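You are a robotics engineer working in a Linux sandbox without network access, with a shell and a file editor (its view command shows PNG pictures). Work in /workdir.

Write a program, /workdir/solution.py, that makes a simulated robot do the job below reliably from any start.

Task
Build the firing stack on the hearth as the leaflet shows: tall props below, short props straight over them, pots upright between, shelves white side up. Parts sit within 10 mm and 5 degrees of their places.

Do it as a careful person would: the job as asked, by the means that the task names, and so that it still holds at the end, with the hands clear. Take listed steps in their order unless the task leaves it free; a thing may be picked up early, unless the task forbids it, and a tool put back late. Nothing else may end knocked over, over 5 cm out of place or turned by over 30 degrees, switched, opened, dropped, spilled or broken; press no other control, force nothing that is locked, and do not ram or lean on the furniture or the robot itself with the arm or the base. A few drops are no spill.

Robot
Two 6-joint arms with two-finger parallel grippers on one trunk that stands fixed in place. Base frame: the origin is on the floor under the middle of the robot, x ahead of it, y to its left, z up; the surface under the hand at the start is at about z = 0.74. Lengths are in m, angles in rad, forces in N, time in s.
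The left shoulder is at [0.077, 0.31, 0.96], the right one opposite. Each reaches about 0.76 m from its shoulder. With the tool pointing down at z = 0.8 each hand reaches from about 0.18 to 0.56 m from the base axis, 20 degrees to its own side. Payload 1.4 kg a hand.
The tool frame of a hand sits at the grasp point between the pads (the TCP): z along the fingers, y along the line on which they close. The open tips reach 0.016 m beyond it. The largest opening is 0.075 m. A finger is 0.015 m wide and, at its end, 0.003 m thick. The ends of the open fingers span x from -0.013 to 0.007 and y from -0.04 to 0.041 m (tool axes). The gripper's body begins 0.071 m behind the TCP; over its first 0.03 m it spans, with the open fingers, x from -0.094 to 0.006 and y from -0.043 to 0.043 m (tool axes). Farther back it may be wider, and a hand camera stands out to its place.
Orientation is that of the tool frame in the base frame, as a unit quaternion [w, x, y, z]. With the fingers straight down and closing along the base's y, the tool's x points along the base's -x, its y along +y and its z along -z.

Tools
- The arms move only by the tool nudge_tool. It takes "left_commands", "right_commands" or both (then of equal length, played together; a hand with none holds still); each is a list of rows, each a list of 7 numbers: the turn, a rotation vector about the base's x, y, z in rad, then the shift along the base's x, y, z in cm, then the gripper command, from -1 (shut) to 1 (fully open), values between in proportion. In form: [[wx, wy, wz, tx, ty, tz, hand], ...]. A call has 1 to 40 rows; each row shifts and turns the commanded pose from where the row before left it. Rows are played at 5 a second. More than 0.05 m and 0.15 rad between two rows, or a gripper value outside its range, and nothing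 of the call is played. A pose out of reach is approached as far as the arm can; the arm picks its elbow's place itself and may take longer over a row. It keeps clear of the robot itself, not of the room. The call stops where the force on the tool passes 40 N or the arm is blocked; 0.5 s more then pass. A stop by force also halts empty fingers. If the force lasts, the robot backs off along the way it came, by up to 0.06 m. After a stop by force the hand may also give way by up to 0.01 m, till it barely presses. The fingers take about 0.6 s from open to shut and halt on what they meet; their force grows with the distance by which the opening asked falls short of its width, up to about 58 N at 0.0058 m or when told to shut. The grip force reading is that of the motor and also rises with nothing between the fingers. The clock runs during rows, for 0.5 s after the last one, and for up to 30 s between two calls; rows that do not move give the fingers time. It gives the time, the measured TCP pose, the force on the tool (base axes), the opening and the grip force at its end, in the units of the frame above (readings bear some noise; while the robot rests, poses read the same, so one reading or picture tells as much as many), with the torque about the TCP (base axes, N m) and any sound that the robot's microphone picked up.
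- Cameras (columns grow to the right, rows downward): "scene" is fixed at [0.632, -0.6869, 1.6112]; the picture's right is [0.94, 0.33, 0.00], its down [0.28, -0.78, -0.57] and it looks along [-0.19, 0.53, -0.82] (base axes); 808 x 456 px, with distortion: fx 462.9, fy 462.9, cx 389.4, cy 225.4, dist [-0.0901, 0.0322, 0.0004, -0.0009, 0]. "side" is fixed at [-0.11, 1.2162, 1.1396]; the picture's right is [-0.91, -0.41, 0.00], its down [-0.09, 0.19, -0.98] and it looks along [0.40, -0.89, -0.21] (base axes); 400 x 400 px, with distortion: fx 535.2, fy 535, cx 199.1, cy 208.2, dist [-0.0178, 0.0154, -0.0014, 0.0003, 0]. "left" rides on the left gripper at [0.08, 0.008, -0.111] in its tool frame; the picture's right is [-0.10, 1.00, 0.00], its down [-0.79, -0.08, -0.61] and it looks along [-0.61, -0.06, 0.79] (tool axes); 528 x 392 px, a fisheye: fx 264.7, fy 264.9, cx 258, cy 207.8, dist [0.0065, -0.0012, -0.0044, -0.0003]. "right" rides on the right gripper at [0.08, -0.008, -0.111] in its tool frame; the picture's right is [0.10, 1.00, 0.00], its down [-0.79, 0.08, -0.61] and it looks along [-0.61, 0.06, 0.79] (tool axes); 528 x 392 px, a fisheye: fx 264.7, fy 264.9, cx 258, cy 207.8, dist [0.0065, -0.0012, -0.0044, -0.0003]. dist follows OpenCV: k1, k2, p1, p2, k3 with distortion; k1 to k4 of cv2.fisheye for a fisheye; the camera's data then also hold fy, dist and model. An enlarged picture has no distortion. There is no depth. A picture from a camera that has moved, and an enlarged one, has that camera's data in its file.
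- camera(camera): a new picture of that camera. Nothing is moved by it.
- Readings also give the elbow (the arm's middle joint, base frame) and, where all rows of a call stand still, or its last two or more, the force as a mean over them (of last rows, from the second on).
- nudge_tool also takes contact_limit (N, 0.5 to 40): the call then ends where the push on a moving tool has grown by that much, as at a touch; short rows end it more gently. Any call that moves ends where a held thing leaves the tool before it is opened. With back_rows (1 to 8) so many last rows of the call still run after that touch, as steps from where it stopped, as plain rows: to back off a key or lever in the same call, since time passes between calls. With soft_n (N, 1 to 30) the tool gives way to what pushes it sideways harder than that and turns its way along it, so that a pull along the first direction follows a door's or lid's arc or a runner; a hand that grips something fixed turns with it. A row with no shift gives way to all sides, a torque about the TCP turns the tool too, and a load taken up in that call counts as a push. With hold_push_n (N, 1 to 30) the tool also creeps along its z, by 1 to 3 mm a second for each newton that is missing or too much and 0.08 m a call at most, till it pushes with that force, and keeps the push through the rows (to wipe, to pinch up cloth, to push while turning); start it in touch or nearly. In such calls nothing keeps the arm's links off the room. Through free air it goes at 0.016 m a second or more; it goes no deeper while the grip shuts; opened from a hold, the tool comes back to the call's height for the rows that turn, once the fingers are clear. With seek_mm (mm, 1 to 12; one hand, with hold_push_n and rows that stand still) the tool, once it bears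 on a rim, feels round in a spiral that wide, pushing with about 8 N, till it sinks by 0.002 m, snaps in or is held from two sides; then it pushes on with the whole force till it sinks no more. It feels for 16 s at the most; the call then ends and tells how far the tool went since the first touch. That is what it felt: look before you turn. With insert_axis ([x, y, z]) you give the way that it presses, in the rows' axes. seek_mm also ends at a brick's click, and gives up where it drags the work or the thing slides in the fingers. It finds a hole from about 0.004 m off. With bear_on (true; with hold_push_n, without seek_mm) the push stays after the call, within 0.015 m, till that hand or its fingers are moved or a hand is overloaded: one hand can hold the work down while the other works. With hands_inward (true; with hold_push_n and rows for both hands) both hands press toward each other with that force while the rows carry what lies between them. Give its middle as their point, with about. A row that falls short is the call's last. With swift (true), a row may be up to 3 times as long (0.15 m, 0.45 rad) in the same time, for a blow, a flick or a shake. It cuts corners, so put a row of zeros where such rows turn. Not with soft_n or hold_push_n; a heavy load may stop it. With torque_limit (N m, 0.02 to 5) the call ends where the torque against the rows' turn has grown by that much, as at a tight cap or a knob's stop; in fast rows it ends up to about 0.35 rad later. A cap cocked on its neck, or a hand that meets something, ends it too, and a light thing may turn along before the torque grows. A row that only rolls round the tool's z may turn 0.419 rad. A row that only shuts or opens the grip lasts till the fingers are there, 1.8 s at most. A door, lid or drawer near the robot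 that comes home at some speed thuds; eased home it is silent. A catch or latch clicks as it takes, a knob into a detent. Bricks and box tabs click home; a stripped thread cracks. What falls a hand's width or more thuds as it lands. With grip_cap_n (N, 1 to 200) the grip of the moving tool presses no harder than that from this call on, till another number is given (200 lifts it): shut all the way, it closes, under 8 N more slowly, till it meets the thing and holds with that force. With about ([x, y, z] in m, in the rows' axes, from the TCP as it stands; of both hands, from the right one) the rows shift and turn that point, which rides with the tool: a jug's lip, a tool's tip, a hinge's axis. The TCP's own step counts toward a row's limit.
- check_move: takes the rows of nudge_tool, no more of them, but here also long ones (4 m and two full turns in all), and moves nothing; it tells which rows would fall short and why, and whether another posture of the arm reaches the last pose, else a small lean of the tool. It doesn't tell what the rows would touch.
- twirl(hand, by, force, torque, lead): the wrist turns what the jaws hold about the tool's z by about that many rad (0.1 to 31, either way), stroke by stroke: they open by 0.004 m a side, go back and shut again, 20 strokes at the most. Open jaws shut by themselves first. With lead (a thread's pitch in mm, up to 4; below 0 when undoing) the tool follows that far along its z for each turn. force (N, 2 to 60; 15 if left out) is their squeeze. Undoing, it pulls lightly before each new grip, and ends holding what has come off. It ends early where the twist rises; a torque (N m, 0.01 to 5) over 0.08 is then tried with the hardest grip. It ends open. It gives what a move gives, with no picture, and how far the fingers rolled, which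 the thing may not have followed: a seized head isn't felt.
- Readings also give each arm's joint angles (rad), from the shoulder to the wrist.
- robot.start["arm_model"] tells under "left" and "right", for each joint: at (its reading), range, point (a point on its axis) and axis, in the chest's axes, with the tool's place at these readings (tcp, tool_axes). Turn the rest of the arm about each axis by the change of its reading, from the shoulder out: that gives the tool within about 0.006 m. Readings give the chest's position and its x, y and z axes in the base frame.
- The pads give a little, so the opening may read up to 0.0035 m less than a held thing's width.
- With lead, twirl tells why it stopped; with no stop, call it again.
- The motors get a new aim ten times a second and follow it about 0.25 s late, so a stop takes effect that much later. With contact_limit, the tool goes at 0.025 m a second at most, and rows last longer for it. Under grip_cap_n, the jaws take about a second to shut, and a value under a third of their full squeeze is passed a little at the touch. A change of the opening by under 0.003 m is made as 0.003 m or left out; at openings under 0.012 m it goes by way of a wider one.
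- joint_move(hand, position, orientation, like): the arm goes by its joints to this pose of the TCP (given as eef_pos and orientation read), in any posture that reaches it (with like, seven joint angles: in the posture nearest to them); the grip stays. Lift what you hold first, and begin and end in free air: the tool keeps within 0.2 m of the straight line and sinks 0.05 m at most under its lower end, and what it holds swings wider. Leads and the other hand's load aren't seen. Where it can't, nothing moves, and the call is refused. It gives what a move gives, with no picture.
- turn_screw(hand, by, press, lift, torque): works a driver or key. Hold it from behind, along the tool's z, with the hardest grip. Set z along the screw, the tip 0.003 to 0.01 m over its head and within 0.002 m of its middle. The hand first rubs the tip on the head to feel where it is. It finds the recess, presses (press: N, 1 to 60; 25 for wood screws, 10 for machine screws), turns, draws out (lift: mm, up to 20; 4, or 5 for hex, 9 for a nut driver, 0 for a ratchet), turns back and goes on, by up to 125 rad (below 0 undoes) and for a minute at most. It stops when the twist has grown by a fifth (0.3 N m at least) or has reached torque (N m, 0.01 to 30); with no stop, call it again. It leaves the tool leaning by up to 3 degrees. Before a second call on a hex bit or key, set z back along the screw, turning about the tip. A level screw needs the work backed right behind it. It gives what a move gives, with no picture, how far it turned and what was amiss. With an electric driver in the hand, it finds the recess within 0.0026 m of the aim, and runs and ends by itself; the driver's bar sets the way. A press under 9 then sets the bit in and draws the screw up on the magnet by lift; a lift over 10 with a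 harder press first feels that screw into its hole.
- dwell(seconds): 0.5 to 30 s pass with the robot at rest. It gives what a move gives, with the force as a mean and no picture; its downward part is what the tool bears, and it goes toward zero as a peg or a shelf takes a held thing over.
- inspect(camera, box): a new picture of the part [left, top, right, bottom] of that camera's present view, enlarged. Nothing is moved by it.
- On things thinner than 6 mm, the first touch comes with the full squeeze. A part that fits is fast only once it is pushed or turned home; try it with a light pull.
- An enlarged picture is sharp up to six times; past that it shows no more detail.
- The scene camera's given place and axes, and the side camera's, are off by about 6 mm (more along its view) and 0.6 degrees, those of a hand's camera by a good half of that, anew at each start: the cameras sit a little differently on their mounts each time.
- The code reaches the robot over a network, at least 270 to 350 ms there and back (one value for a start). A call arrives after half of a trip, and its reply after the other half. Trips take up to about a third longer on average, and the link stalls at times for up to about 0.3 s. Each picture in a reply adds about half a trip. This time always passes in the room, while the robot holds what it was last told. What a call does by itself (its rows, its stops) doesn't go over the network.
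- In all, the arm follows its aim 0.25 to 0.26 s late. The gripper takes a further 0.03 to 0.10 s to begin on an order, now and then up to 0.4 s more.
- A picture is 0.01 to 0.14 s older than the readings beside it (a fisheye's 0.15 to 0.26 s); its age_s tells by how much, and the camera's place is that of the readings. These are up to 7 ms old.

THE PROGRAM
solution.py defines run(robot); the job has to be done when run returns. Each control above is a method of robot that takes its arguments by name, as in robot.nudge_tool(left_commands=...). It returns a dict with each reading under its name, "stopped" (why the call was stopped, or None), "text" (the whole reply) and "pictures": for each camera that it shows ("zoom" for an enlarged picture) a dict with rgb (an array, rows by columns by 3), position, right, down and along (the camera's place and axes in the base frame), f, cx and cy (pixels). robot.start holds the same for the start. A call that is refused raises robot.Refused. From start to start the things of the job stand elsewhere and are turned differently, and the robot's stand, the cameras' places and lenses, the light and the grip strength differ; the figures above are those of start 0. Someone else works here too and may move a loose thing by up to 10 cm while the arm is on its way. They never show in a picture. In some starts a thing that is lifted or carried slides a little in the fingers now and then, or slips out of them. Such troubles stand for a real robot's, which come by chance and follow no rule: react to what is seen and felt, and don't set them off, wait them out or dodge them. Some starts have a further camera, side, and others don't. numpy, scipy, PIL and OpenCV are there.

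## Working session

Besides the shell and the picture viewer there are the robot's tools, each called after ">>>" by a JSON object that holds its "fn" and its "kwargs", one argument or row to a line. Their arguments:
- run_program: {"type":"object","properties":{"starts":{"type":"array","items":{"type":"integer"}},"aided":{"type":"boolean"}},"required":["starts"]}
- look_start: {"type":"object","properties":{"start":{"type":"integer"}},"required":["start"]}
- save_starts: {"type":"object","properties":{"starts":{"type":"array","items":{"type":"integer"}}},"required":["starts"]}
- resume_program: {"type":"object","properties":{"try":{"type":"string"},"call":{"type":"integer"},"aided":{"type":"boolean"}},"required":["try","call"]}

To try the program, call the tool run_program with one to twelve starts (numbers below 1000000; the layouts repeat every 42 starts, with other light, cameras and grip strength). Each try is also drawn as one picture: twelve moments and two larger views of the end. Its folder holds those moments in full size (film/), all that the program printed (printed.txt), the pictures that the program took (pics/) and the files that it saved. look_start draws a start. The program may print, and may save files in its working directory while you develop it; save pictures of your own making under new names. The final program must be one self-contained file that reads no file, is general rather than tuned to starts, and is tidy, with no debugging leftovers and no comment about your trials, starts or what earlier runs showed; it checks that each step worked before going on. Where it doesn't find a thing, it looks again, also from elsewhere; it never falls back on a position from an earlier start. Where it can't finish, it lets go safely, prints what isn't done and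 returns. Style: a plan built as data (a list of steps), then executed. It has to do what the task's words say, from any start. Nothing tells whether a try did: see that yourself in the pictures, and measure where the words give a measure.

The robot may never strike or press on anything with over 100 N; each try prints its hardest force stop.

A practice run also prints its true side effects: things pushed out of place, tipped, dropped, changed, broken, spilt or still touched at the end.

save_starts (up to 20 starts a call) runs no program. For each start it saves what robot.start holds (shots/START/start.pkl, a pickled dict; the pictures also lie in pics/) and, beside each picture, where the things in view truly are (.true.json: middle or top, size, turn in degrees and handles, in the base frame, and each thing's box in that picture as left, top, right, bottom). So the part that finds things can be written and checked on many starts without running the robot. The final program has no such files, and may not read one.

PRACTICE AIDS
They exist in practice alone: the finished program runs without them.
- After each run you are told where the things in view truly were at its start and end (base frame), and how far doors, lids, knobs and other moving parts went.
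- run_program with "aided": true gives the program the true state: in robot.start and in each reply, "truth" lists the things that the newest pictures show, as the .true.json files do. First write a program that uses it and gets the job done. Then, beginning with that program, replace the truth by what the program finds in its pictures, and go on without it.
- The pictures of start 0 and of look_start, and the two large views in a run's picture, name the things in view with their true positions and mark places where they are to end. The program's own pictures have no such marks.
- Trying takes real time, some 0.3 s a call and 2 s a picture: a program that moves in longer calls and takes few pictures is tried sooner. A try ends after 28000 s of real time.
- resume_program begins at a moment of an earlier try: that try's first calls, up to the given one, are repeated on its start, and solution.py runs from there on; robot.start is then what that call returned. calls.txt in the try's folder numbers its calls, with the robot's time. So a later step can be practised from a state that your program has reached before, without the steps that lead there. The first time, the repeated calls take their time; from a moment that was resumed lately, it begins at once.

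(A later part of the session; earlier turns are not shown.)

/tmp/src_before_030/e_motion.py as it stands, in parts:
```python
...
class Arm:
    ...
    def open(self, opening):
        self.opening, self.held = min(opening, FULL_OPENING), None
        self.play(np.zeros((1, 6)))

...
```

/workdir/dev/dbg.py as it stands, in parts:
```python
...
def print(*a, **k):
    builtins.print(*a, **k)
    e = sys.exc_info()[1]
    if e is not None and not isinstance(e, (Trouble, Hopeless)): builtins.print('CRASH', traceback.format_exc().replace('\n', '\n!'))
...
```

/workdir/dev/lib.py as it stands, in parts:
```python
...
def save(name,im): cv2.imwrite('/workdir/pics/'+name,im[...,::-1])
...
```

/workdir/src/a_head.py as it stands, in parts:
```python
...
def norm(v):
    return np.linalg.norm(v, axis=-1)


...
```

```bash
cd /workdir; cat > dev/measure.py <<'E'
import numpy as np, sys
# kind letter, x, y, z in mm as told after the try; cone pack turn last
ENDS = {
40: "T363,147,817 K335,101,810 T443,99,817 K418,147,810 T362,53,817 K418,54,810 H389,99,860 S362,146,887 B335,99,881 S362,52,887 B416,145,881 S443,101,887 B418,54,881 H388,102,915 V391,46,951 C388,154,945",
41: "T462,4,817 K517,1,810 T543,50,817 K517,97,810 T463,96,817 K435,50,810 H489,49,860 S461,97,887 B435,50,881 S543,51,887 B515,96,881 S462,3,887 B519,7,881 H489,49,915 V491,-4,951 C489,104,945",
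100: "T513,-98,817 K566,-4,810 T513,-3,817 K566,-97,810 K483,-49,810 H539,-51,915 S512,-3,887 B565,-3,881 S594,-51,887 B487,-52,881 S513,-98,887 B565,-98,881 H539,-49,860 V541,-103,951 C542,3,945",
101: "T463,-98,817 K517,-3,810 T544,-50,817 K518,-96,810 T462,-3,817 K436,-49,810 H488,-52,915 S462,-4,887 B434,-52,881 S544,-50,887 B516,-4,881 S463,-97,887 B518,-98,881 H488,-50,860 V489,-105,951 C490,2,945",
102: "T412,97,817 K467,98,810 T493,50,817 K466,3,810 T412,3,817 K385,50,810 H439,50,860 S411,96,887 B466,96,881 S494,51,887 B386,51,881 S412,3,887 B467,4,881 H439,52,915 V441,-6,951 C441,104,945",
104: "T544,50,817 K518,96,810 T463,3,817 K517,4,810 T463,97,817 K438,49,810 H488,50,860 S461,97,887 B518,97,881 S544,51,887 B435,50,881 S464,5,887 B518,3,881 H491,51,915 V491,-3,951 C490,104,945",
105: "T543,50,817 K514,3,810 T462,96,817 K436,50,810 T462,3,817 K518,97,810 H487,50,860 S461,96,887 B435,51,881 S541,52,887 B518,95,881 S464,2,887 B516,3,881 H489,50,915 V490,-3,951 C489,103,945",
106: "T463,2,817 K518,98,810 T543,49,817 K433,52,810 T463,96,817 K516,4,810 H489,49,860 S463,97,887 B434,49,881 S545,49,887 B519,96,881 S463,2,887 B518,2,881 H489,50,915 V490,-3,951 C490,104,945",
107: "T362,-3,817 K416,-96,810 T443,-49,817 K337,-49,810 T363,-97,817 K416,-3,810 H390,-51,915 S363,-98,887 B416,-4,881 S444,-50,887 B334,-51,881 S362,-2,887 B416,-95,881 H389,-50,860 V390,-104,951 C389,3,945",
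108: "T494,50,817 K467,97,810 T413,98,817 K467,5,810 T412,3,817 K386,51,810 H440,48,860 S411,96,887 B385,51,881 S493,51,887 B466,96,881 S412,3,887 B468,5,881 H438,48,915 V442,-2,951 C441,104,945",
109: "T462,147,817 K517,149,810 T462,53,817 K436,101,810 T543,99,817 K516,54,810 H489,99,860 S462,52,887 B435,98,881 S543,101,887 B516,143,881 S461,148,887 B519,55,881 H490,100,915 V492,48,951 C492,152,945",
110: "T413,-147,817 K466,-54,810 T493,-101,817 K466,-147,810 T412,-54,817 K385,-100,810 H439,-102,915 S413,-55,887 B467,-55,881 S492,-102,887 B468,-148,881 S413,-148,887 B386,-99,881 H439,-98,860 V440,-154,951 C441,-44,945",
}
P = lambda a, z, r=54: (r*np.cos(np.radians(a)), r*np.sin(np.radians(a)), z)
PL = dict(T=[P(a,817.5) for a in (0,120,240)], K=[P(a,810) for a in (60,180,300)], H=[P(0,860,0),P(0,915,0)],
          S=[P(a,887.5) for a in (0,120,240)], B=[P(a,881) for a in (60,180,300)], C=[P(90,945)], V=[P(270,951)])
for s, t in ENDS.items():
    it = [(w[0], np.array(w[1:].split(','), float)) for w in t.split()]
    h = np.mean([p for k, p in it if k == 'H'], 0); G = np.array([round((h[0]+10)/50)*50-10, round(h[1]/50)*50, 0])
    e = [(np.linalg.norm(np.array(PL[k])+G-p, axis=1), k) for k, p in it]
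    print(s, 'places', len({(k, d.argmin()) for d, k in e}), 'worst %.1f mm' % max(d.min() for d, k in e))
E
python3 dev/measure.py; ls runs/033_start100 runs/033_start100/film; python3 -c "
from PIL import Image; print(Image.open('runs/033_start100/film.png').size)"
```

```text
40 places 16 worst 2.8 mm
41 places 16 worst 4.3 mm
100 places 15 worst 3.2 mm
101 places 16 worst 2.8 mm
102 places 16 worst 2.2 mm
104 places 16 worst 2.2 mm
105 places 16 worst 3.6 mm
106 places 16 worst 3.6 mm
107 places 16 worst 2.2 mm
108 places 16 worst 2.8 mm
109 places 16 worst 3.9 mm
110 places 16 worst 2.9 mm
runs/033_start100:
calls.txt
film
film.png
pics
printed.txt
solution.py

runs/033_start100/film:
00_0s.png
01_49s.png
02_81s.png
03_128s.png
04_186s.png
05_261s.png
06_324s.png
07_457s.png
08_636s.png
09_828s.png
10_918s.png
11_1033s.png
(1280, 1000)
```

View /workdir/runs/033_start100/film.png

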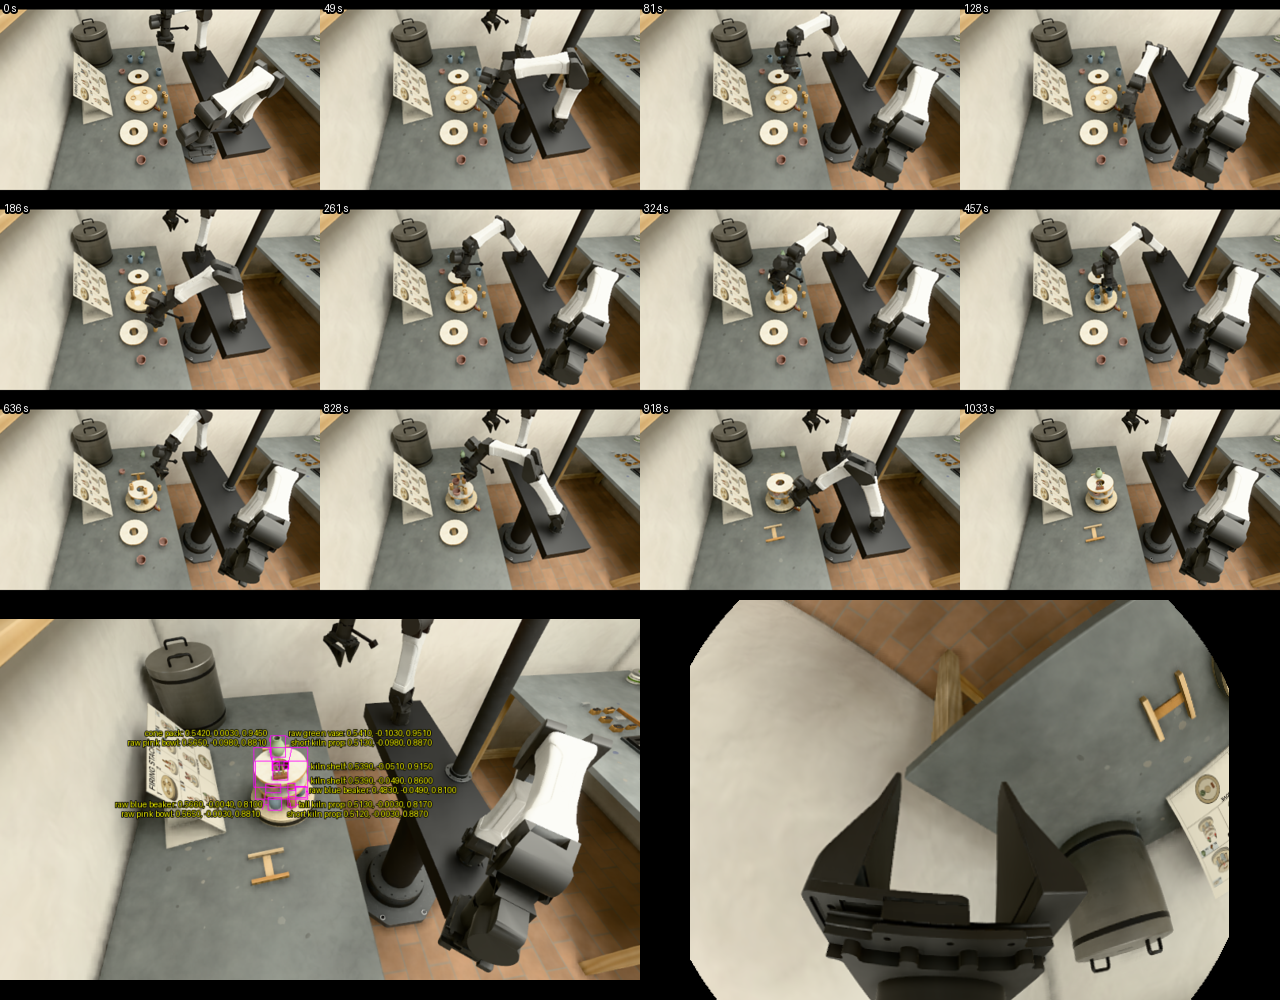

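```bash
cd /workdir; python3 - <<'E'
from PIL import Image, ImageDraw
import glob,os
S=[40,41,100,101,102,104,105,106,107,108,109,110]
W,H=330,245
M=Image.new('RGB',(4*W,3*H))
for i,s in enumerate(S):
    f=sorted(p for p in glob.glob(f'runs/033_start{s}/pics/*.png') if 'zoom' not in p)
    im=Image.open(f[-1]).convert('RGB').resize((W,H)); ImageDraw.Draw(im).text((4,4),f'{s} {os.path.basename(f[-1])}',fill=(255,0,0)); M.paste(im,(i%4*W,i//4*H))
M.save('pics/ends033.png')
print([os.path.basename(p) for p in sorted(glob.glob('runs/033_start100/pics/*.png'))][:90])
E
grep -n "camera" runs/033_start100/calls.txt | awk '$2>440 && $2<520' 
```

```text
['000_left.png', '000_right.png', '000_scene.png', '000_side.png', '004_left.png', '007_left.png', '010_left.png', '012_left.png', '015_left.png', '018_left.png', '021_left.png', '024_left.png', '026_left.png', '029_left.png', '031_left.png', '036_right.png', '039_right.png', '042_right.png', '044_right.png', '047_right.png', '050_right.png', '052_right.png', '056_right.png', '059_right.png', '068_right.png', '074_right.png', '075_zoom.png', '078_right.png', '079_zoom.png', '089_right.png', '094_left.png', '097_left.png', '106_left.png', '110_left.png', '111_zoom.png', '114_left.png', '115_zoom.png', '126_left.png', '131_right.png', '134_right.png', '146_right.png', '150_right.png', '151_zoom.png', '154_right.png', '155_zoom.png', '168_right.png', '172_right.png', '174_right.png', '179_right.png', '188_right.png', '189_zoom.png', '193_right.png', '194_zoom.png', '201_right.png', '205_right.png', '209_right.png', '217_right.png', '221_right.png', '222_zoom.png', '224_right.png', '225_zoom.png', '233_right.png', '236_right.png', '238_right.png', '240_right.png', '243_right.png', '246_right.png', '248_right.png', '254_right.png',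 '257_right.png', '258_zoom.png', '261_right.png', '262_zoom.png', '271_right.png', '273_right.png', '275_right.png', '279_right.png', '281_right.png', '287_right.png', '290_right.png', '291_zoom.png', '296_right.png', '297_zoom.png', '307_right.png', '310_right.png', '312_right.png', '320_right.png', '323_right.png', '324_zoom.png', '326_right.png']
220:220 447.7 s camera
224:224 454.1 s camera
233:233 466.6 s camera
235:235 473.0 s camera
237:237 478.4 s camera
240:240 487.6 s camera
242:242 491.0 s camera
248:248 498.7 s camera
251:251 507.2 s camera
256:256 513.0 s camera
```

View /workdir/pics/ends033.png

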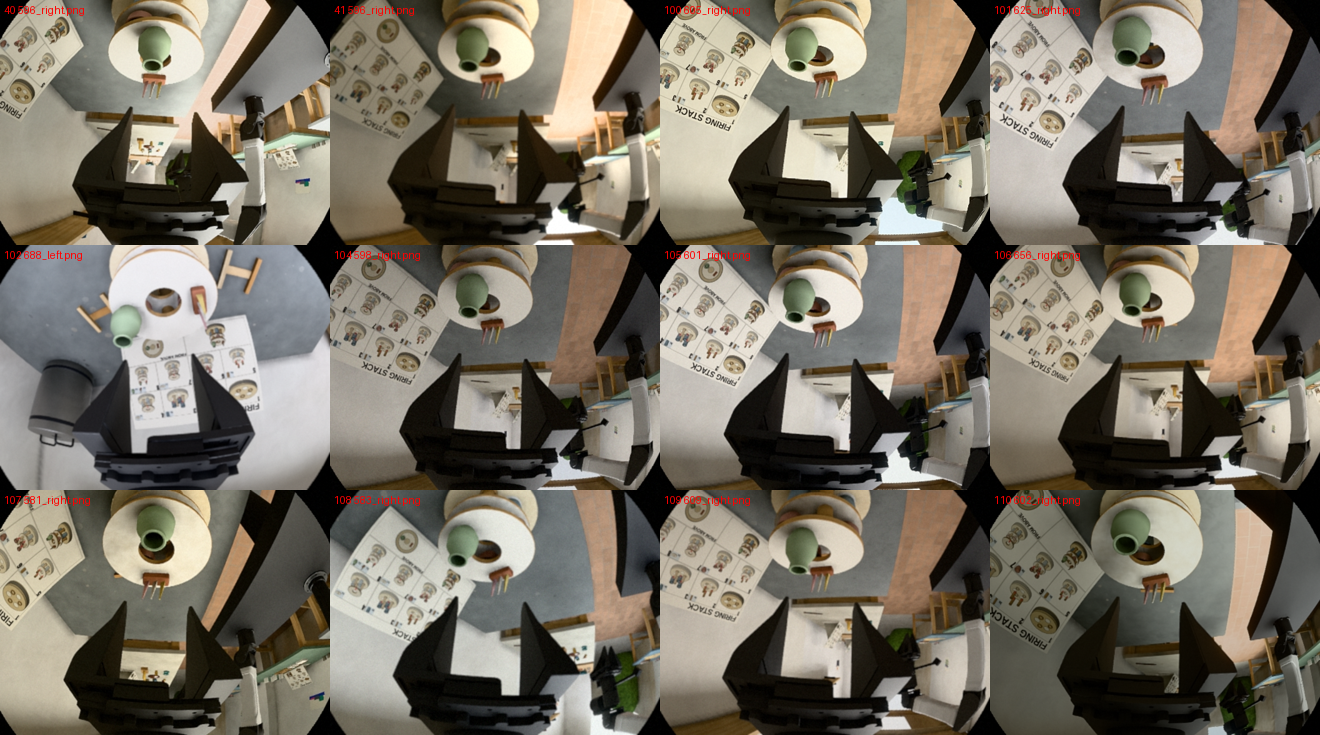

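View /workdir/runs/033_start100/pics/275_right.png

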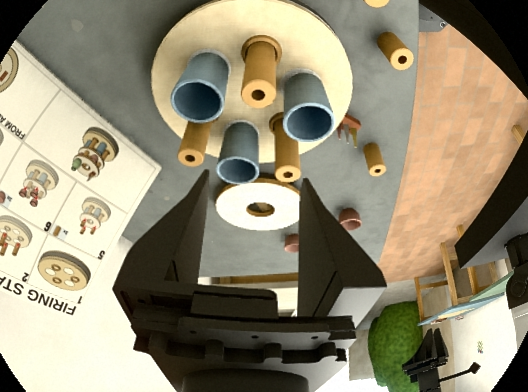

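```bash
cd /workdir; for s in 105 110; do ls runs/033_start$s/pics/*.png | xargs -n1 basename | sed 's/.png//' | tr '\n' ' ' | sed 's/_right/r/g;s/_left/l/g;s/_zoom/z/g' | cut -c330-; echo; done
```

```text
244r 250r 251z 254r 255z 264r 266r 268r 273l 276l 280l 285l 286z 289l 290z 300l 304l 306l 313l 318l 320z 323l 324z 329l 332l 334l 341l 345l 346z 349l 350z 357l 362r 364r 371r 374r 375z 379r 380z 386r 390l 393l 399l 402l 403z 406l 407z 415l 420r 423r 429r 432r 434r 436r 440r 442r 452r 455r 456z 459r 460z 470r 474l 477l 483l 488l 489z 492l 493z 501l 503l 505l 509r 513r 519r 522r 523z 526r 527z 535r 540l 542l 550l 553l 554z 556l 557z 566l 571r 573r 581r 585r 586z 588r 589z 596r 598r 601r 

240r 245r 246z 249r 250z 258r 261r 263r 266r 269r 279r 282r 283z 286r 287z 297r 300r 302r 309r 312r 313z 315r 316z 323r 327r 329r 335r 341r 342z 346r 347z 355r 358r 360r 369r 374r 375z 378r 379z 386r 391l 393l 403l 408l 409z 412l 413z 423l 429r 431r 437r 440r 441z 444r 445z 455r 458r 460r 466r 469r 470z 473r 474z 483r 485r 487r 490r 493r 499r 507r 508z 511r 512z 520r 524l 528l 537l 541l 542z 546l 547z 557l 561r 563r 565r 567r 569r 573r 576r 584r 587r 588z 590r 591z 598r 600r 602r 
```

```bash
cd /workdir; python3 - <<'E'
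from PIL import Image, ImageDraw
L=[(105,n) for n in ('420_right','423_right','429_right','432_right')]+[(110,n) for n in ('561_right','563_right','565_right','573_right')]
W,H=330,245
M=Image.new('RGB',(4*W,2*H))
for i,(s,n) in enumerate(L):
    im=Image.open(f'runs/033_start{s}/pics/{n}.png').convert('RGB').resize((W,H)); ImageDraw.Draw(im).text((4,4),f'{s} {n}',fill=(255,0,0)); M.paste(im,(i%4*W,i//4*H))
M.save('pics/retry033.png')
E
```

```text
(no output)
```

View /workdir/pics/retry033.png

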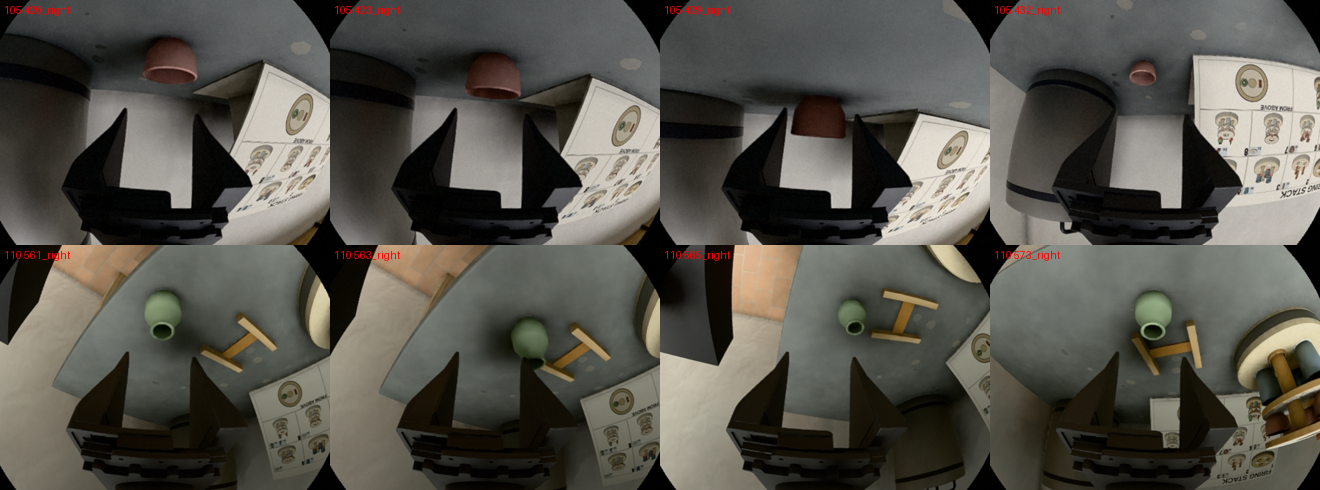

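>>> {"fn": "run_program", "kwargs": {
  "starts": [111,112,114,115,116,118,119,122,123,155,159,162]
}}

```text
start 111: the program ran to its end; ended at 1093 s after 585 calls; force stops 0; side effects: none; picture: runs/034_start111/film.png
truly, at the start (base frame, m): tall kiln prop middle [0.296, -0.02, 0.777], turned 87.0 degrees; raw blue beaker middle [0.301, -0.087, 0.77], turned 48.0 degrees; tall kiln prop middle [0.291, 0.16, 0.777], turned 65.0 degrees; raw blue beaker middle [0.483, -0.411, 0.77], turned 74.0 degrees; tall kiln prop middle [0.384, 0.133, 0.777], turned 159.0 degrees; raw blue beaker middle [0.309, -0.452, 0.77], turned -162.0 degrees; kiln shelf middle [0.54, 0.188, 0.759], turned -91.0 degrees; short kiln prop middle [0.335, 0.038, 0.762], turned -65.0 degrees; raw pink bowl middle [0.332, 0.237, 0.756], turned 93.0 degrees; short kiln prop middle [0.309, -0.156, 0.762], turned -101.0 degrees; raw pink bowl middle [0.378, 0.389, 0.756], turned 142.0 degrees; short kiln prop middle [0.306, -0.261, 0.762], turned -60.0 degrees; raw pink bowl middle [0.545, -0.141, 0.756], turned -97.0 degrees; kiln shelf middle [0.44, -0.278, 0.759], turned -91.0 degrees; raw green vase middle [0.469, -0.497, 0.771], turned 57.0 degrees; cone pack middle [0.542, 0.373, 0.765], turned 97.0 degrees
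truly, at the end (base frame, m): tall kiln prop middle [0.494, -0.051, 0.817], turned 46.0 degrees; raw blue beaker middle [0.388, -0.05, 0.81], turned 117.0 degrees; tall kiln prop middle [0.413, -0.097, 0.817], turned 35.0 degrees; raw blue beaker middle [0.465, -0.005, 0.81], turned 74.0 degrees; tall kiln prop middle [0.412, -0.004, 0.817], turned 148.0 degrees; raw blue beaker middle [0.468, -0.096, 0.81], turned -82.0 degrees; kiln shelf middle [0.439, -0.051, 0.915], turned -101.0 degrees; short kiln prop middle [0.494, -0.05, 0.887], turned -64.0 degrees; raw pink bowl middle [0.466, -0.004, 0.881], turned 82.0 degrees; short kiln prop middle [0.411, -0.004, 0.887], turned -102.0 degrees; raw pink bowl middle [0.385, -0.049, 0.881], turned 32.0 degrees; short kiln prop middle [0.414, -0.098, 0.887], turned -60.0 degrees; raw pink bowl middle [0.467, -0.098, 0.881], turned -28.0 degrees; kiln shelf middle [0.441, -0.049, 0.86], turned -60.0 degrees; raw green vase middle [0.44, -0.104, 0.951], turned 107.0 degrees; cone pack middle [0.439, 0.004, 0.945], turned 0.0 degrees
The firing stack is built.

start 112: the program ran to its end; ended at 1167 s after 585 calls; force stops 0; side effects: none; picture: runs/034_start112/film.png
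truly, at the start (base frame, m): tall kiln prop middle [0.272, 0.1, 0.777], turned 114.0 degrees; raw blue beaker middle [0.269, -0.204, 0.77], turned 179.0 degrees; tall kiln prop middle [0.285, 0.161, 0.777], turned -75.0 degrees; raw blue beaker middle [0.51, -0.043, 0.77], turned -20.0 degrees; tall kiln prop middle [0.234, 0.319, 0.777], turned -120.0 degrees; raw blue beaker middle [0.374, -0.354, 0.77], turned 57.0 degrees; kiln shelf middle [0.406, 0.261, 0.759], turned -96.0 degrees; short kiln prop middle [0.273, 0.233, 0.762], turned -106.0 degrees; raw pink bowl middle [0.551, 0.419, 0.756], turned -20.0 degrees; short kiln prop middle [0.307, -0.085, 0.762], turned 9.0 degrees; raw pink bowl middle [0.388, 0.461, 0.756], turned -146.0 degrees; short kiln prop middle [0.248, 0.017, 0.762], turned -74.0 degrees; raw pink bowl middle [0.456, -0.364, 0.756], turned 104.0 degrees; kiln shelf middle [0.465, -0.2, 0.759], turned -84.0 degrees; raw green vase middle [0.354, -0.462, 0.771], turned -129.0 degrees; cone pack middle [0.309, 0.513, 0.765], turned -108.0 degrees
truly, at the end (base frame, m): tall kiln prop middle [0.362, 0.097, 0.817], turned 104.0 degrees; raw blue beaker middle [0.417, 0.097, 0.81], turned -140.0 degrees; tall kiln prop middle [0.443, 0.05, 0.817], turned -35.0 degrees; raw blue beaker middle [0.418, 0.004, 0.81], turned 10.0 degrees; tall kiln prop middle [0.362, 0.003, 0.817], turned 157.0 degrees; raw blue beaker middle [0.335, 0.051, 0.81], turned 158.0 degrees; kiln shelf middle [0.389, 0.049, 0.86], turned -127.0 degrees; short kiln prop middle [0.362, 0.097, 0.887], turned -76.0 degrees; raw pink bowl middle [0.416, 0.097, 0.881], turned -60.0 degrees; short kiln prop middle [0.444, 0.05, 0.887], turned 20.0 degrees; raw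 pink bowl middle [0.334, 0.05, 0.881], turned 113.0 degrees; short kiln prop middle [0.362, 0.006, 0.887], turned -53.0 degrees; raw pink bowl middle [0.417, 0.003, 0.881], turned 144.0 degrees; kiln shelf middle [0.389, 0.05, 0.915], turned -67.0 degrees; raw green vase middle [0.389, -0.003, 0.951], turned -59.0 degrees; cone pack middle [0.389, 0.105, 0.945], turned 0.0 degrees
set a cone pack at 90 degrees, 140 mm over the hearth: the cone pack is not in the left hand
The firing stack is built.

start 114: the program ran to its end; ended at 1005 s after 537 calls; force stops 0; side effects: none; picture: runs/034_start114/film.png
truly, at the start (base frame, m): tall kiln prop middle [0.253, -0.016, 0.777], turned 83.0 degrees; raw blue beaker middle [0.245, -0.288, 0.77], turned -82.0 degrees; tall kiln prop middle [0.24, 0.152, 0.777], turned -84.0 degrees; raw blue beaker middle [0.236, -0.485, 0.77], turned -15.0 degrees; tall kiln prop middle [0.35, 0.286, 0.777], turned -179.0 degrees; raw blue beaker middle [0.537, -0.509, 0.77], turned -162.0 degrees; kiln shelf middle [0.436, 0.135, 0.759], turned -100.0 degrees; short kiln prop middle [0.26, 0.085, 0.762], turned -159.0 degrees; raw pink bowl middle [0.592, 0.392, 0.756], turned -157.0 degrees; short kiln prop middle [0.259, -0.112, 0.762], turned 79.0 degrees; raw pink bowl middle [0.282, 0.222, 0.756], turned -45.0 degrees; short kiln prop middle [0.283, -0.175, 0.762], turned -113.0 degrees; raw pink bowl middle [0.403, -0.519, 0.756], turned -11.0 degrees; kiln shelf middle [0.411, -0.262, 0.759], turned -81.0 degrees; raw green vase middle [0.517, -0.408, 0.771], turned -58.0 degrees; cone pack middle [0.406, 0.318, 0.765], turned -54.0 degrees
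truly, at the end (base frame, m): tall kiln prop middle [0.363, -0.097, 0.817], turned 113.0 degrees; raw blue beaker middle [0.335, -0.048, 0.81], turned 19.0 degrees; tall kiln prop middle [0.445, -0.051, 0.817], turned -135.0 degrees; raw blue beaker middle [0.417, -0.096, 0.81], turned 105.0 degrees; tall kiln prop middle [0.362, -0.003, 0.817], turned 121.0 degrees; raw blue beaker middle [0.417, -0.003, 0.81], turned -152.0 degrees; kiln shelf middle [0.389, -0.05, 0.915], turned -99.0 degrees; short kiln prop middle [0.363, -0.098, 0.887], turned 162.0 degrees; raw pink bowl middle [0.418, -0.003, 0.881], turned 174.0 degrees; short kiln prop middle [0.443, -0.053, 0.887], turned -2.0 degrees; raw pink bowl middle [0.334, -0.049, 0.881], turned -75.0 degrees; short kiln prop middle [0.363, -0.002, 0.887], turned -92.0 degrees; raw pink bowl middle [0.415, -0.098, 0.881], turned 60.0 degrees; kiln shelf middle [0.389, -0.049, 0.86], turned -51.0 degrees; raw green vase middle [0.391, -0.103, 0.951], turned -8.0 degrees; cone pack middle [0.39, 0.004, 0.945], turned 0.0 degrees
The firing stack is built.

start 115: the program ran to its end; ended at 977 s after 540 calls; force stops 0; side effects: none; picture: runs/034_start115/film.png
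truly, at the start (base frame, m): tall kiln prop middle [0.345, 0.16, 0.777], turned 38.0 degrees; raw blue beaker middle [0.338, -0.136, 0.77], turned -162.0 degrees; tall kiln prop middle [0.4, 0.234, 0.777], turned -88.0 degrees; raw blue beaker middle [0.584, -0.275, 0.77], turned -167.0 degrees; tall kiln prop middle [0.344, 0.408, 0.777], turned -127.0 degrees; raw blue beaker middle [0.606, -0.353, 0.77], turned 79.0 degrees; kiln shelf middle [0.562, 0.359, 0.759], turned -97.0 degrees; short kiln prop middle [0.358, 0.28, 0.762], turned -158.0 degrees; raw pink bowl middle [0.38, 0.523, 0.756], turned 95.0 degrees; short kiln prop middle [0.39, 0.011, 0.762], turned 16.0 degrees; raw pink bowl middle [0.548, 0.545, 0.756], turned -161.0 degrees; short kiln prop middle [0.347, -0.046, 0.762], turned -77.0 degrees; raw pink bowl middle [0.321, -0.335, 0.756], turned -93.0 degrees; kiln shelf middle [0.541, -0.107, 0.759], turned -117.0 degrees; raw green vase middle [0.529, -0.37, 0.771], turned 135.0 degrees; cone pack middle [0.32, 0.481, 0.765], turned 115.0 degrees
truly, at the end (base frame, m): tall kiln prop middle [0.543, 0.1, 0.817], turned 32.0 degrees; raw blue beaker middle [0.517, 0.147, 0.81], turned -134.0 degrees; tall kiln prop middle [0.462, 0.146, 0.817], turned -89.0 degrees; raw blue beaker middle [0.435, 0.1, 0.81], turned -168.0 degrees; tall kiln prop middle [0.462, 0.053, 0.817], turned -178.0 degrees; raw blue beaker middle [0.519, 0.053, 0.81], turned 81.0 degrees; kiln shelf middle [0.488, 0.099, 0.86], turned -118.0 degrees; short kiln prop middle [0.462, 0.147, 0.887], turned -169.0 degrees; raw pink bowl middle [0.434, 0.099, 0.881], turned -25.0 degrees; short kiln prop middle [0.464, 0.053, 0.887], turned 16.0 degrees; raw pink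 bowl middle [0.518, 0.146, 0.881], turned 158.0 degrees; short kiln prop middle [0.543, 0.1, 0.887], turned -47.0 degrees; raw pink bowl middle [0.519, 0.055, 0.881], turned -23.0 degrees; kiln shelf middle [0.49, 0.1, 0.915], turned -98.0 degrees; raw green vase middle [0.491, 0.046, 0.951], turned -176.0 degrees; cone pack middle [0.49, 0.153, 0.945], turned 0.0 degrees
The firing stack is built.

start 116: the program ran to its end; ended at 1008 s after 547 calls; force stops 0; side effects: none; picture: runs/034_start116/film.png
truly, at the start (base frame, m): tall kiln prop middle [0.335, 0.087, 0.777], turned 12.0 degrees; raw blue beaker middle [0.485, -0.288, 0.77], turned 157.0 degrees; tall kiln prop middle [0.413, 0.152, 0.777], turned 65.0 degrees; raw blue beaker middle [0.341, -0.388, 0.77], turned 36.0 degrees; tall kiln prop middle [0.359, 0.364, 0.777], turned 80.0 degrees; raw blue beaker middle [0.419, -0.408, 0.77], turned 35.0 degrees; kiln shelf middle [0.502, 0.283, 0.759], turned -94.0 degrees; short kiln prop middle [0.352, 0.212, 0.762], turned -85.0 degrees; raw pink bowl middle [0.343, 0.488, 0.756], turned 119.0 degrees; short kiln prop middle [0.338, 0.005, 0.762], turned -84.0 degrees; raw pink bowl middle [0.429, 0.431, 0.756], turned 66.0 degrees; short kiln prop middle [0.385, -0.149, 0.762], turned -73.0 degrees; raw pink bowl middle [0.578, -0.344, 0.756], turned 77.0 degrees; kiln shelf middle [0.547, -0.132, 0.759], turned -61.0 degrees; raw green vase middle [0.649, -0.291, 0.771], turned -83.0 degrees; cone pack middle [0.576, 0.453, 0.765], turned -16.0 degrees
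truly, at the end (base frame, m): tall kiln prop middle [0.463, 0.098, 0.817], turned 24.0 degrees; raw blue beaker middle [0.518, 0.099, 0.81], turned 158.0 degrees; tall kiln prop middle [0.544, 0.049, 0.817], turned 87.0 degrees; raw blue beaker middle [0.436, 0.05, 0.81], turned 148.0 degrees; tall kiln prop middle [0.462, 0.003, 0.817], turned 34.0 degrees; raw blue beaker middle [0.516, 0.003, 0.81], turned 77.0 degrees; kiln shelf middle [0.489, 0.049, 0.86], turned -113.0 degrees; short kiln prop middle [0.463, 0.097, 0.887], turned -94.0 degrees; raw pink bowl middle [0.434, 0.05, 0.881], turned -10.0 degrees; short kiln prop middle [0.544, 0.052, 0.887], turned -63.0 degrees; raw pink bowl middle [0.517, 0.095, 0.881], turned 16.0 degrees; short kiln prop middle [0.46, 0.002, 0.887], turned -62.0 degrees; raw pink bowl middle [0.516, 0.004, 0.881], turned 108.0 degrees; kiln shelf middle [0.489, 0.05, 0.915], turned -49.0 degrees; raw green vase middle [0.489, -0.004, 0.951], turned -51.0 degrees; cone pack middle [0.488, 0.105, 0.945], turned 0.0 degrees
The firing stack is built.

start 118: the program ran to its end; ended at 954 s after 528 calls; force stops 0; side effects: none; picture: runs/034_start118/film.png
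truly, at the start (base frame, m): tall kiln prop middle [0.306, -0.008, 0.777], turned 168.0 degrees; raw blue beaker middle [0.308, -0.298, 0.77], turned -150.0 degrees; tall kiln prop middle [0.328, 0.167, 0.777], turned 156.0 degrees; raw blue beaker middle [0.428, -0.539, 0.77], turned -94.0 degrees; tall kiln prop middle [0.292, 0.261, 0.777], turned -85.0 degrees; raw blue beaker middle [0.28, -0.537, 0.77], turned 36.0 degrees; kiln shelf middle [0.467, 0.17, 0.759], turned -79.0 degrees; short kiln prop middle [0.313, 0.084, 0.762], turned 109.0 degrees; raw pink bowl middle [0.396, 0.427, 0.756], turned 153.0 degrees; short kiln prop middle [0.355, -0.152, 0.762], turned 95.0 degrees; raw pink bowl middle [0.391, 0.348, 0.756], turned 163.0 degrees; short kiln prop middle [0.295, -0.137, 0.762], turned -113.0 degrees; raw pink bowl middle [0.348, -0.44, 0.756], turned -90.0 degrees; kiln shelf middle [0.491, -0.282, 0.759], turned -92.0 degrees; raw green vase middle [0.428, -0.429, 0.771], turned -117.0 degrees; cone pack middle [0.489, 0.301, 0.765], turned 169.0 degrees
truly, at the end (base frame, m): tall kiln prop middle [0.413, -0.098, 0.817], turned -162.0 degrees; raw blue beaker middle [0.386, -0.049, 0.81], turned -71.0 degrees; tall kiln prop middle [0.494, -0.051, 0.817], turned 126.0 degrees; raw blue beaker middle [0.466, -0.003, 0.81], turned -84.0 degrees; tall kiln prop middle [0.412, -0.003, 0.817], turned -66.0 degrees; raw blue beaker middle [0.467, -0.096, 0.81], turned 136.0 degrees; kiln shelf middle [0.438, -0.051, 0.915], turned -98.0 degrees; short kiln prop middle [0.412, -0.003, 0.887], turned 108.0 degrees; raw pink bowl middle [0.385, -0.049, 0.881], turned 42.0 degrees; short kiln prop middle [0.495, -0.051, 0.887], turned 74.0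 degrees; raw pink bowl middle [0.466, -0.004, 0.881], turned 133.0 degrees; short kiln prop middle [0.414, -0.098, 0.887], turned -134.0 degrees; raw pink bowl middle [0.468, -0.097, 0.881], turned -41.0 degrees; kiln shelf middle [0.44, -0.049, 0.86], turned -73.0 degrees; raw green vase middle [0.44, -0.103, 0.951], turned -67.0 degrees; cone pack middle [0.438, 0.002, 0.945], turned 1.0 degrees
The firing stack is built.

start 119: the program ran to its end; ended at 1003 s after 532 calls; force stops 0; side effects: none; picture: runs/034_start119/film.png
truly, at the start (base frame, m): tall kiln prop middle [0.441, 0.225, 0.777], turned -80.0 degrees; raw blue beaker middle [0.358, 0.075, 0.77], turned -2.0 degrees; tall kiln prop middle [0.322, 0.251, 0.777], turned -82.0 degrees; raw blue beaker middle [0.424, -0.379, 0.77], turned 139.0 degrees; tall kiln prop middle [0.33, 0.294, 0.777], turned -92.0 degrees; raw blue beaker middle [0.404, -0.279, 0.77], turned 171.0 degrees; kiln shelf middle [0.573, 0.229, 0.759], turned -87.0 degrees; short kiln prop middle [0.4, 0.136, 0.762], turned -87.0 degrees; raw pink bowl middle [0.412, 0.4, 0.756], turned 116.0 degrees; short kiln prop middle [0.343, -0.045, 0.762], turned 21.0 degrees; raw pink bowl middle [0.672, 0.417, 0.756], turned -170.0 degrees; short kiln prop middle [0.327, -0.138, 0.762], turned -165.0 degrees; raw pink bowl middle [0.56, -0.333, 0.756], turned 136.0 degrees; kiln shelf middle [0.521, -0.142, 0.759], turned -87.0 degrees; raw green vase middle [0.336, -0.356, 0.771], turned -143.0 degrees; cone pack middle [0.414, 0.461, 0.765], turned 177.0 degrees
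truly, at the end (base frame, m): tall kiln prop middle [0.462, 0.097, 0.817], turned -102.0 degrees; raw blue beaker middle [0.516, 0.096, 0.81], turned -24.0 degrees; tall kiln prop middle [0.543, 0.049, 0.817], turned 176.0 degrees; raw blue beaker middle [0.517, 0.003, 0.81], turned 158.0 degrees; tall kiln prop middle [0.462, 0.003, 0.817], turned -114.0 degrees; raw blue beaker middle [0.435, 0.052, 0.81], turned -110.0 degrees; kiln shelf middle [0.487, 0.049, 0.86], turned -98.0 degrees; short kiln prop middle [0.543, 0.05, 0.887], turned -68.0 degrees; raw pink bowl middle [0.435, 0.052, 0.881], turned -55.0 degrees; short kiln prop middle [0.462, 0.098, 0.887], turned 40.0 degrees; raw pink bowl middle [0.521, 0.095, 0.881], turned 159.0 degrees; short kiln prop middle [0.461, 0.003, 0.887], turned -166.0 degrees; raw pink bowl middle [0.519, 0.006, 0.881], turned 155.0 degrees; kiln shelf middle [0.489, 0.05, 0.915], turned -79.0 degrees; raw green vase middle [0.492, -0.003, 0.951], turned -74.0 degrees; cone pack middle [0.49, 0.104, 0.945], turned 0.0 degrees
The firing stack is built.

start 122: the program ran to its end; ended at 1144 s after 588 calls; force stops 0; side effects: none; picture: runs/034_start122/film.png
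truly, at the start (base frame, m): tall kiln prop middle [0.418, 0.098, 0.777], turned 38.0 degrees; raw blue beaker middle [0.517, -0.368, 0.77], turned 5.0 degrees; tall kiln prop middle [0.391, 0.222, 0.777], turned -96.0 degrees; raw blue beaker middle [0.417, -0.026, 0.77], turned 138.0 degrees; tall kiln prop middle [0.405, 0.29, 0.777], turned 123.0 degrees; raw blue beaker middle [0.663, -0.415, 0.77], turned 123.0 degrees; kiln shelf middle [0.546, 0.224, 0.759], turned -87.0 degrees; short kiln prop middle [0.387, 0.156, 0.762], turned 145.0 degrees; raw pink bowl middle [0.73, 0.265, 0.756], turned -63.0 degrees; short kiln prop middle [0.433, -0.087, 0.762], turned -99.0 degrees; raw pink bowl middle [0.457, 0.376, 0.756], turned -84.0 degrees; short kiln prop middle [0.375, -0.153, 0.762], turned -75.0 degrees; raw pink bowl middle [0.481, -0.244, 0.756], turned 170.0 degrees; kiln shelf middle [0.629, -0.233, 0.759], turned -100.0 degrees; raw green vase middle [0.555, -0.47, 0.771], turned 22.0 degrees; cone pack middle [0.651, 0.407, 0.765], turned -97.0 degrees
truly, at the end (base frame, m): tall kiln prop middle [0.513, -0.048, 0.817], turned 18.0 degrees; raw blue beaker middle [0.485, 0.002, 0.81], turned 102.0 degrees; tall kiln prop middle [0.594, -0.001, 0.817], turned -117.0 degrees; raw blue beaker middle [0.568, 0.046, 0.81], turned 107.0 degrees; tall kiln prop middle [0.512, 0.047, 0.817], turned 93.0 degrees; raw blue beaker middle [0.566, -0.047, 0.81], turned 153.0 degrees; kiln shelf middle [0.539, 0.0, 0.86], turned -97.0 degrees; short kiln prop middle [0.513, 0.046, 0.887], turned 139.0 degrees; raw pink bowl middle [0.488, -0.001, 0.881], turned -65.0 degrees; short kiln prop middle [0.595, 0.001, 0.887], turned -109.0 degrees; raw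 pink bowl middle [0.567, 0.046, 0.881], turned -114.0 degrees; short kiln prop middle [0.513, -0.047, 0.887], turned -74.0 degrees; raw pink bowl middle [0.567, -0.047, 0.881], turned -180.0 degrees; kiln shelf middle [0.539, 0.0, 0.915], turned -90.0 degrees; raw green vase middle [0.539, -0.054, 0.951], turned 72.0 degrees; cone pack middle [0.538, 0.054, 0.945], turned 0.0 degrees
The firing stack is built.

start 123: the program ran to its end; ended at 989 s after 528 calls; force stops 0; side effects: none; picture: runs/034_start123/film.png
truly, at the start (base frame, m): tall kiln prop middle [0.231, -0.015, 0.777], turned -58.0 degrees; raw blue beaker middle [0.626, -0.326, 0.77], turned 179.0 degrees; tall kiln prop middle [0.299, 0.123, 0.777], turned -102.0 degrees; raw blue beaker middle [0.539, -0.203, 0.77], turned 9.0 degrees; tall kiln prop middle [0.348, 0.324, 0.777], turned -2.0 degrees; raw blue beaker middle [0.27, -0.501, 0.77], turned -147.0 degrees; kiln shelf middle [0.448, 0.206, 0.759], turned -89.0 degrees; short kiln prop middle [0.283, 0.177, 0.762], turned -5.0 degrees; raw pink bowl middle [0.296, 0.392, 0.756], turned -16.0 degrees; short kiln prop middle [0.267, -0.065, 0.762], turned 123.0 degrees; raw pink bowl middle [0.374, 0.42, 0.756], turned -31.0 degrees; short kiln prop middle [0.238, -0.201, 0.762], turned -84.0 degrees; raw pink bowl middle [0.272, -0.378, 0.756], turned -78.0 degrees; kiln shelf middle [0.402, -0.213, 0.759], turned -87.0 degrees; raw green vase middle [0.434, -0.371, 0.771], turned 45.0 degrees; cone pack middle [0.51, 0.375, 0.765], turned 3.0 degrees
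truly, at the end (base frame, m): tall kiln prop middle [0.362, -0.047, 0.817], turned -57.0 degrees; raw blue beaker middle [0.416, 0.045, 0.81], turned 149.0 degrees; tall kiln prop middle [0.363, 0.047, 0.817], turned -92.0 degrees; raw blue beaker middle [0.417, -0.046, 0.81], turned 29.0 degrees; tall kiln prop middle [0.443, 0.0, 0.817], turned -62.0 degrees; raw blue beaker middle [0.335, 0.001, 0.81], turned 14.0 degrees; kiln shelf middle [0.391, 0.0, 0.86], turned -119.0 degrees; short kiln prop middle [0.362, 0.047, 0.887], turned 15.0 degrees; raw pink bowl middle [0.335, 0.0, 0.881], turned -147.0 degrees; short kiln prop middle [0.444, -0.001, 0.887], turned 94.0 degrees; raw pink bowl middle [0.417, 0.046, 0.881], turned -91.0 degrees; short kiln prop middle [0.362, -0.048, 0.887], turned -124.0 degrees; raw pink bowl middle [0.417, -0.046, 0.881], turned 23.0 degrees; kiln shelf middle [0.39, -0.001, 0.915], turned -68.0 degrees; raw green vase middle [0.39, -0.053, 0.951], turned 95.0 degrees; cone pack middle [0.39, 0.053, 0.945], turned 0.0 degrees
The firing stack is built.

start 155: the program ran to its end; ended at 1208 s after 626 calls; force stops 0; side effects: none; picture: runs/034_start155/film.png
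truly, at the start (base frame, m): tall kiln prop middle [0.364, 0.014, 0.777], turned -97.0 degrees; raw blue beaker middle [0.362, -0.286, 0.77], turned -69.0 degrees; tall kiln prop middle [0.35, 0.187, 0.777], turned -114.0 degrees; raw blue beaker middle [0.314, -0.455, 0.77], turned 88.0 degrees; tall kiln prop middle [0.346, 0.311, 0.777], turned 164.0 degrees; raw blue beaker middle [0.415, -0.425, 0.77], turned 143.0 degrees; kiln shelf middle [0.518, 0.166, 0.759], turned -67.0 degrees; short kiln prop middle [0.375, 0.063, 0.762], turned 154.0 degrees; raw pink bowl middle [0.442, 0.424, 0.756], turned 146.0 degrees; short kiln prop middle [0.338, -0.051, 0.762], turned -103.0 degrees; raw pink bowl middle [0.612, 0.007, 0.756], turned -4.0 degrees; short kiln prop middle [0.4, -0.144, 0.762], turned -99.0 degrees; raw pink bowl middle [0.498, -0.407, 0.756], turned -177.0 degrees; kiln shelf middle [0.509, -0.279, 0.759], turned -90.0 degrees; raw green vase middle [0.646, -0.252, 0.771], turned 22.0 degrees; cone pack middle [0.708, 0.349, 0.765], turned -8.0 degrees
truly, at the end (base frame, m): tall kiln prop middle [0.463, -0.098, 0.817], turned -78.0 degrees; raw blue beaker middle [0.516, -0.097, 0.81], turned -39.0 degrees; tall kiln prop middle [0.544, -0.051, 0.817], turned -145.0 degrees; raw blue beaker middle [0.435, -0.048, 0.81], turned -130.0 degrees; tall kiln prop middle [0.463, -0.003, 0.817], turned 143.0 degrees; raw blue beaker middle [0.516, -0.002, 0.81], turned 153.0 degrees; kiln shelf middle [0.488, -0.048, 0.915], turned -113.0 degrees; short kiln prop middle [0.463, -0.005, 0.887], turned 152.0 degrees; raw pink bowl middle [0.517, -0.005, 0.881], turned 106.0 degrees; short kiln prop middle [0.465, -0.098, 0.887], turned -165.0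 degrees; raw pink bowl middle [0.435, -0.049, 0.881], turned 44.0 degrees; short kiln prop middle [0.542, -0.048, 0.887], turned -110.0 degrees; raw pink bowl middle [0.518, -0.095, 0.881], turned -127.0 degrees; kiln shelf middle [0.488, -0.051, 0.86], turned -68.0 degrees; raw green vase middle [0.489, -0.105, 0.951], turned 42.0 degrees; cone pack middle [0.492, 0.004, 0.945], turned 1.0 degrees
set a tall prop at 120 degrees, 0 mm over the hearth: a tall prop is not where it was
set a short prop at 120 degrees, 85 mm over the hearth: a short prop is not where it was
set a shelf in the middle, 130 mm over the hearth: the shelf is not in the left hand
The firing stack is built.

start 159: the program ran to its end; ended at 979 s after 526 calls; force stops 0; side effects: none; picture: runs/034_start159/film.png
truly, at the start (base frame, m): tall kiln prop middle [0.313, 0.11, 0.777], turned -99.0 degrees; raw blue beaker middle [0.364, -0.317, 0.77], turned -107.0 degrees; tall kiln prop middle [0.309, 0.265, 0.777], turned -70.0 degrees; raw blue beaker middle [0.303, 0.044, 0.77], turned 50.0 degrees; tall kiln prop middle [0.31, 0.342, 0.777], turned -85.0 degrees; raw blue beaker middle [0.448, -0.401, 0.77], turned 97.0 degrees; kiln shelf middle [0.456, 0.247, 0.759], turned -93.0 degrees; short kiln prop middle [0.285, 0.156, 0.762], turned 18.0 degrees; raw pink bowl middle [0.469, 0.485, 0.756], turned -127.0 degrees; short kiln prop middle [0.275, -0.037, 0.762], turned 151.0 degrees; raw pink bowl middle [0.584, 0.22, 0.756], turned -90.0 degrees; short kiln prop middle [0.297, -0.102, 0.762], turned -87.0 degrees; raw pink bowl middle [0.707, -0.181, 0.756], turned -131.0 degrees; kiln shelf middle [0.45, -0.14, 0.759], turned -93.0 degrees;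 raw green vase middle [0.295, -0.197, 0.771], turned 150.0 degrees; cone pack middle [0.655, 0.351, 0.765], turned 22.0 degrees
truly, at the end (base frame, m): tall kiln prop middle [0.493, 0.05, 0.817], turned -89.0 degrees; raw blue beaker middle [0.466, 0.004, 0.81], turned -68.0 degrees; tall kiln prop middle [0.412, 0.097, 0.817], turned -71.0 degrees; raw blue beaker middle [0.467, 0.097, 0.81], turned 9.0 degrees; tall kiln prop middle [0.412, 0.003, 0.817], turned -165.0 degrees; raw blue beaker middle [0.385, 0.051, 0.81], turned -154.0 degrees; kiln shelf middle [0.438, 0.05, 0.86], turned -115.0 degrees; short kiln prop middle [0.413, 0.097, 0.887], turned 47.0 degrees; raw pink bowl middle [0.385, 0.049, 0.881], turned 122.0 degrees; short kiln prop middle [0.494, 0.05, 0.887], turned -170.0 degrees; raw pink bowl middle [0.466, 0.095, 0.881], turned -111.0 degrees; short kiln prop middle [0.411, 0.002, 0.887], turned -108.0 degrees; raw pink bowl middle [0.472, 0.002, 0.881], turned -170.0 degrees; kiln shelf middle [0.438, 0.05, 0.915], turned -94.0 degrees; raw green vase middle [0.44, -0.004, 0.951], turned 138.0 degrees; cone pack middle [0.442, 0.104, 0.945], turned 0.0 degrees
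The firing stack is built.

start 162: the program ran to its end; ended at 1206 s after 636 calls; force stops 0; side effects: none; picture: runs/034_start162/film.png
truly, at the start (base frame, m): tall kiln prop middle [0.475, 0.145, 0.777], turned -111.0 degrees; raw blue beaker middle [0.426, 0.051, 0.77], turned -39.0 degrees; tall kiln prop middle [0.464, 0.271, 0.777], turned -81.0 degrees; raw blue beaker middle [0.552, -0.425, 0.77], turned 132.0 degrees; tall kiln prop middle [0.465, 0.383, 0.777], turned -53.0 degrees; raw blue beaker middle [0.438, -0.46, 0.77], turned -27.0 degrees; kiln shelf middle [0.585, 0.283, 0.759], turned -87.0 degrees; short kiln prop middle [0.449, 0.194, 0.762], turned -112.0 degrees; raw pink bowl middle [0.636, 0.42, 0.756], turned -95.0 degrees; short kiln prop middle [0.431, -0.038, 0.762], turned -87.0 degrees; raw pink bowl middle [0.522, 0.465, 0.756], turned 113.0 degrees; short kiln prop middle [0.473, -0.112, 0.762], turned -95.0 degrees; raw pink bowl middle [0.625, -0.407, 0.756], turned -86.0 degrees; kiln shelf middle [0.63, -0.153, 0.759], turned -127.0 degrees; raw green vase middle [0.583, -0.314, 0.771], turned -100.0 degrees; cone pack middle [0.66, 0.161, 0.765], turned 33.0 degrees
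truly, at the end (base frame, m): tall kiln prop middle [0.562, 0.096, 0.817], turned -90.0 degrees; raw blue beaker middle [0.619, 0.098, 0.81], turned -18.0 degrees; tall kiln prop middle [0.563, 0.002, 0.817], turned -109.0 degrees; raw blue beaker middle [0.618, 0.006, 0.81], turned 163.0 degrees; tall kiln prop middle [0.644, 0.049, 0.817], turned -100.0 degrees; raw blue beaker middle [0.539, 0.052, 0.81], turned -6.0 degrees; kiln shelf middle [0.588, 0.049, 0.86], turned -106.0 degrees; short kiln prop middle [0.564, 0.095, 0.887], turned -112.0 degrees; raw pink bowl middle [0.619, 0.095, 0.881], turned -55.0 degrees; short kiln prop middle [0.643, 0.052, 0.887], turned -66.0 degrees; raw pink bowl middle [0.537, 0.048, 0.881], turned 93.0 degrees; short kiln prop middle [0.562, 0.002, 0.887], turned -94.0 degrees; raw pink bowl middle [0.618, 0.004, 0.881], turned -76.0 degrees; kiln shelf middle [0.588, 0.051, 0.915], turned -115.0 degrees; raw green vase middle [0.591, -0.003, 0.951], turned -72.0 degrees; cone pack middle [0.589, 0.106, 0.945], turned 0.0 degrees
set a tall prop at 0 degrees, 0 mm over the hearth: the tall prop is not in the left hand
set a bowl at 60 degrees, 85 mm over the hearth: the bowl is not seen where it should be
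The firing stack is built.
```

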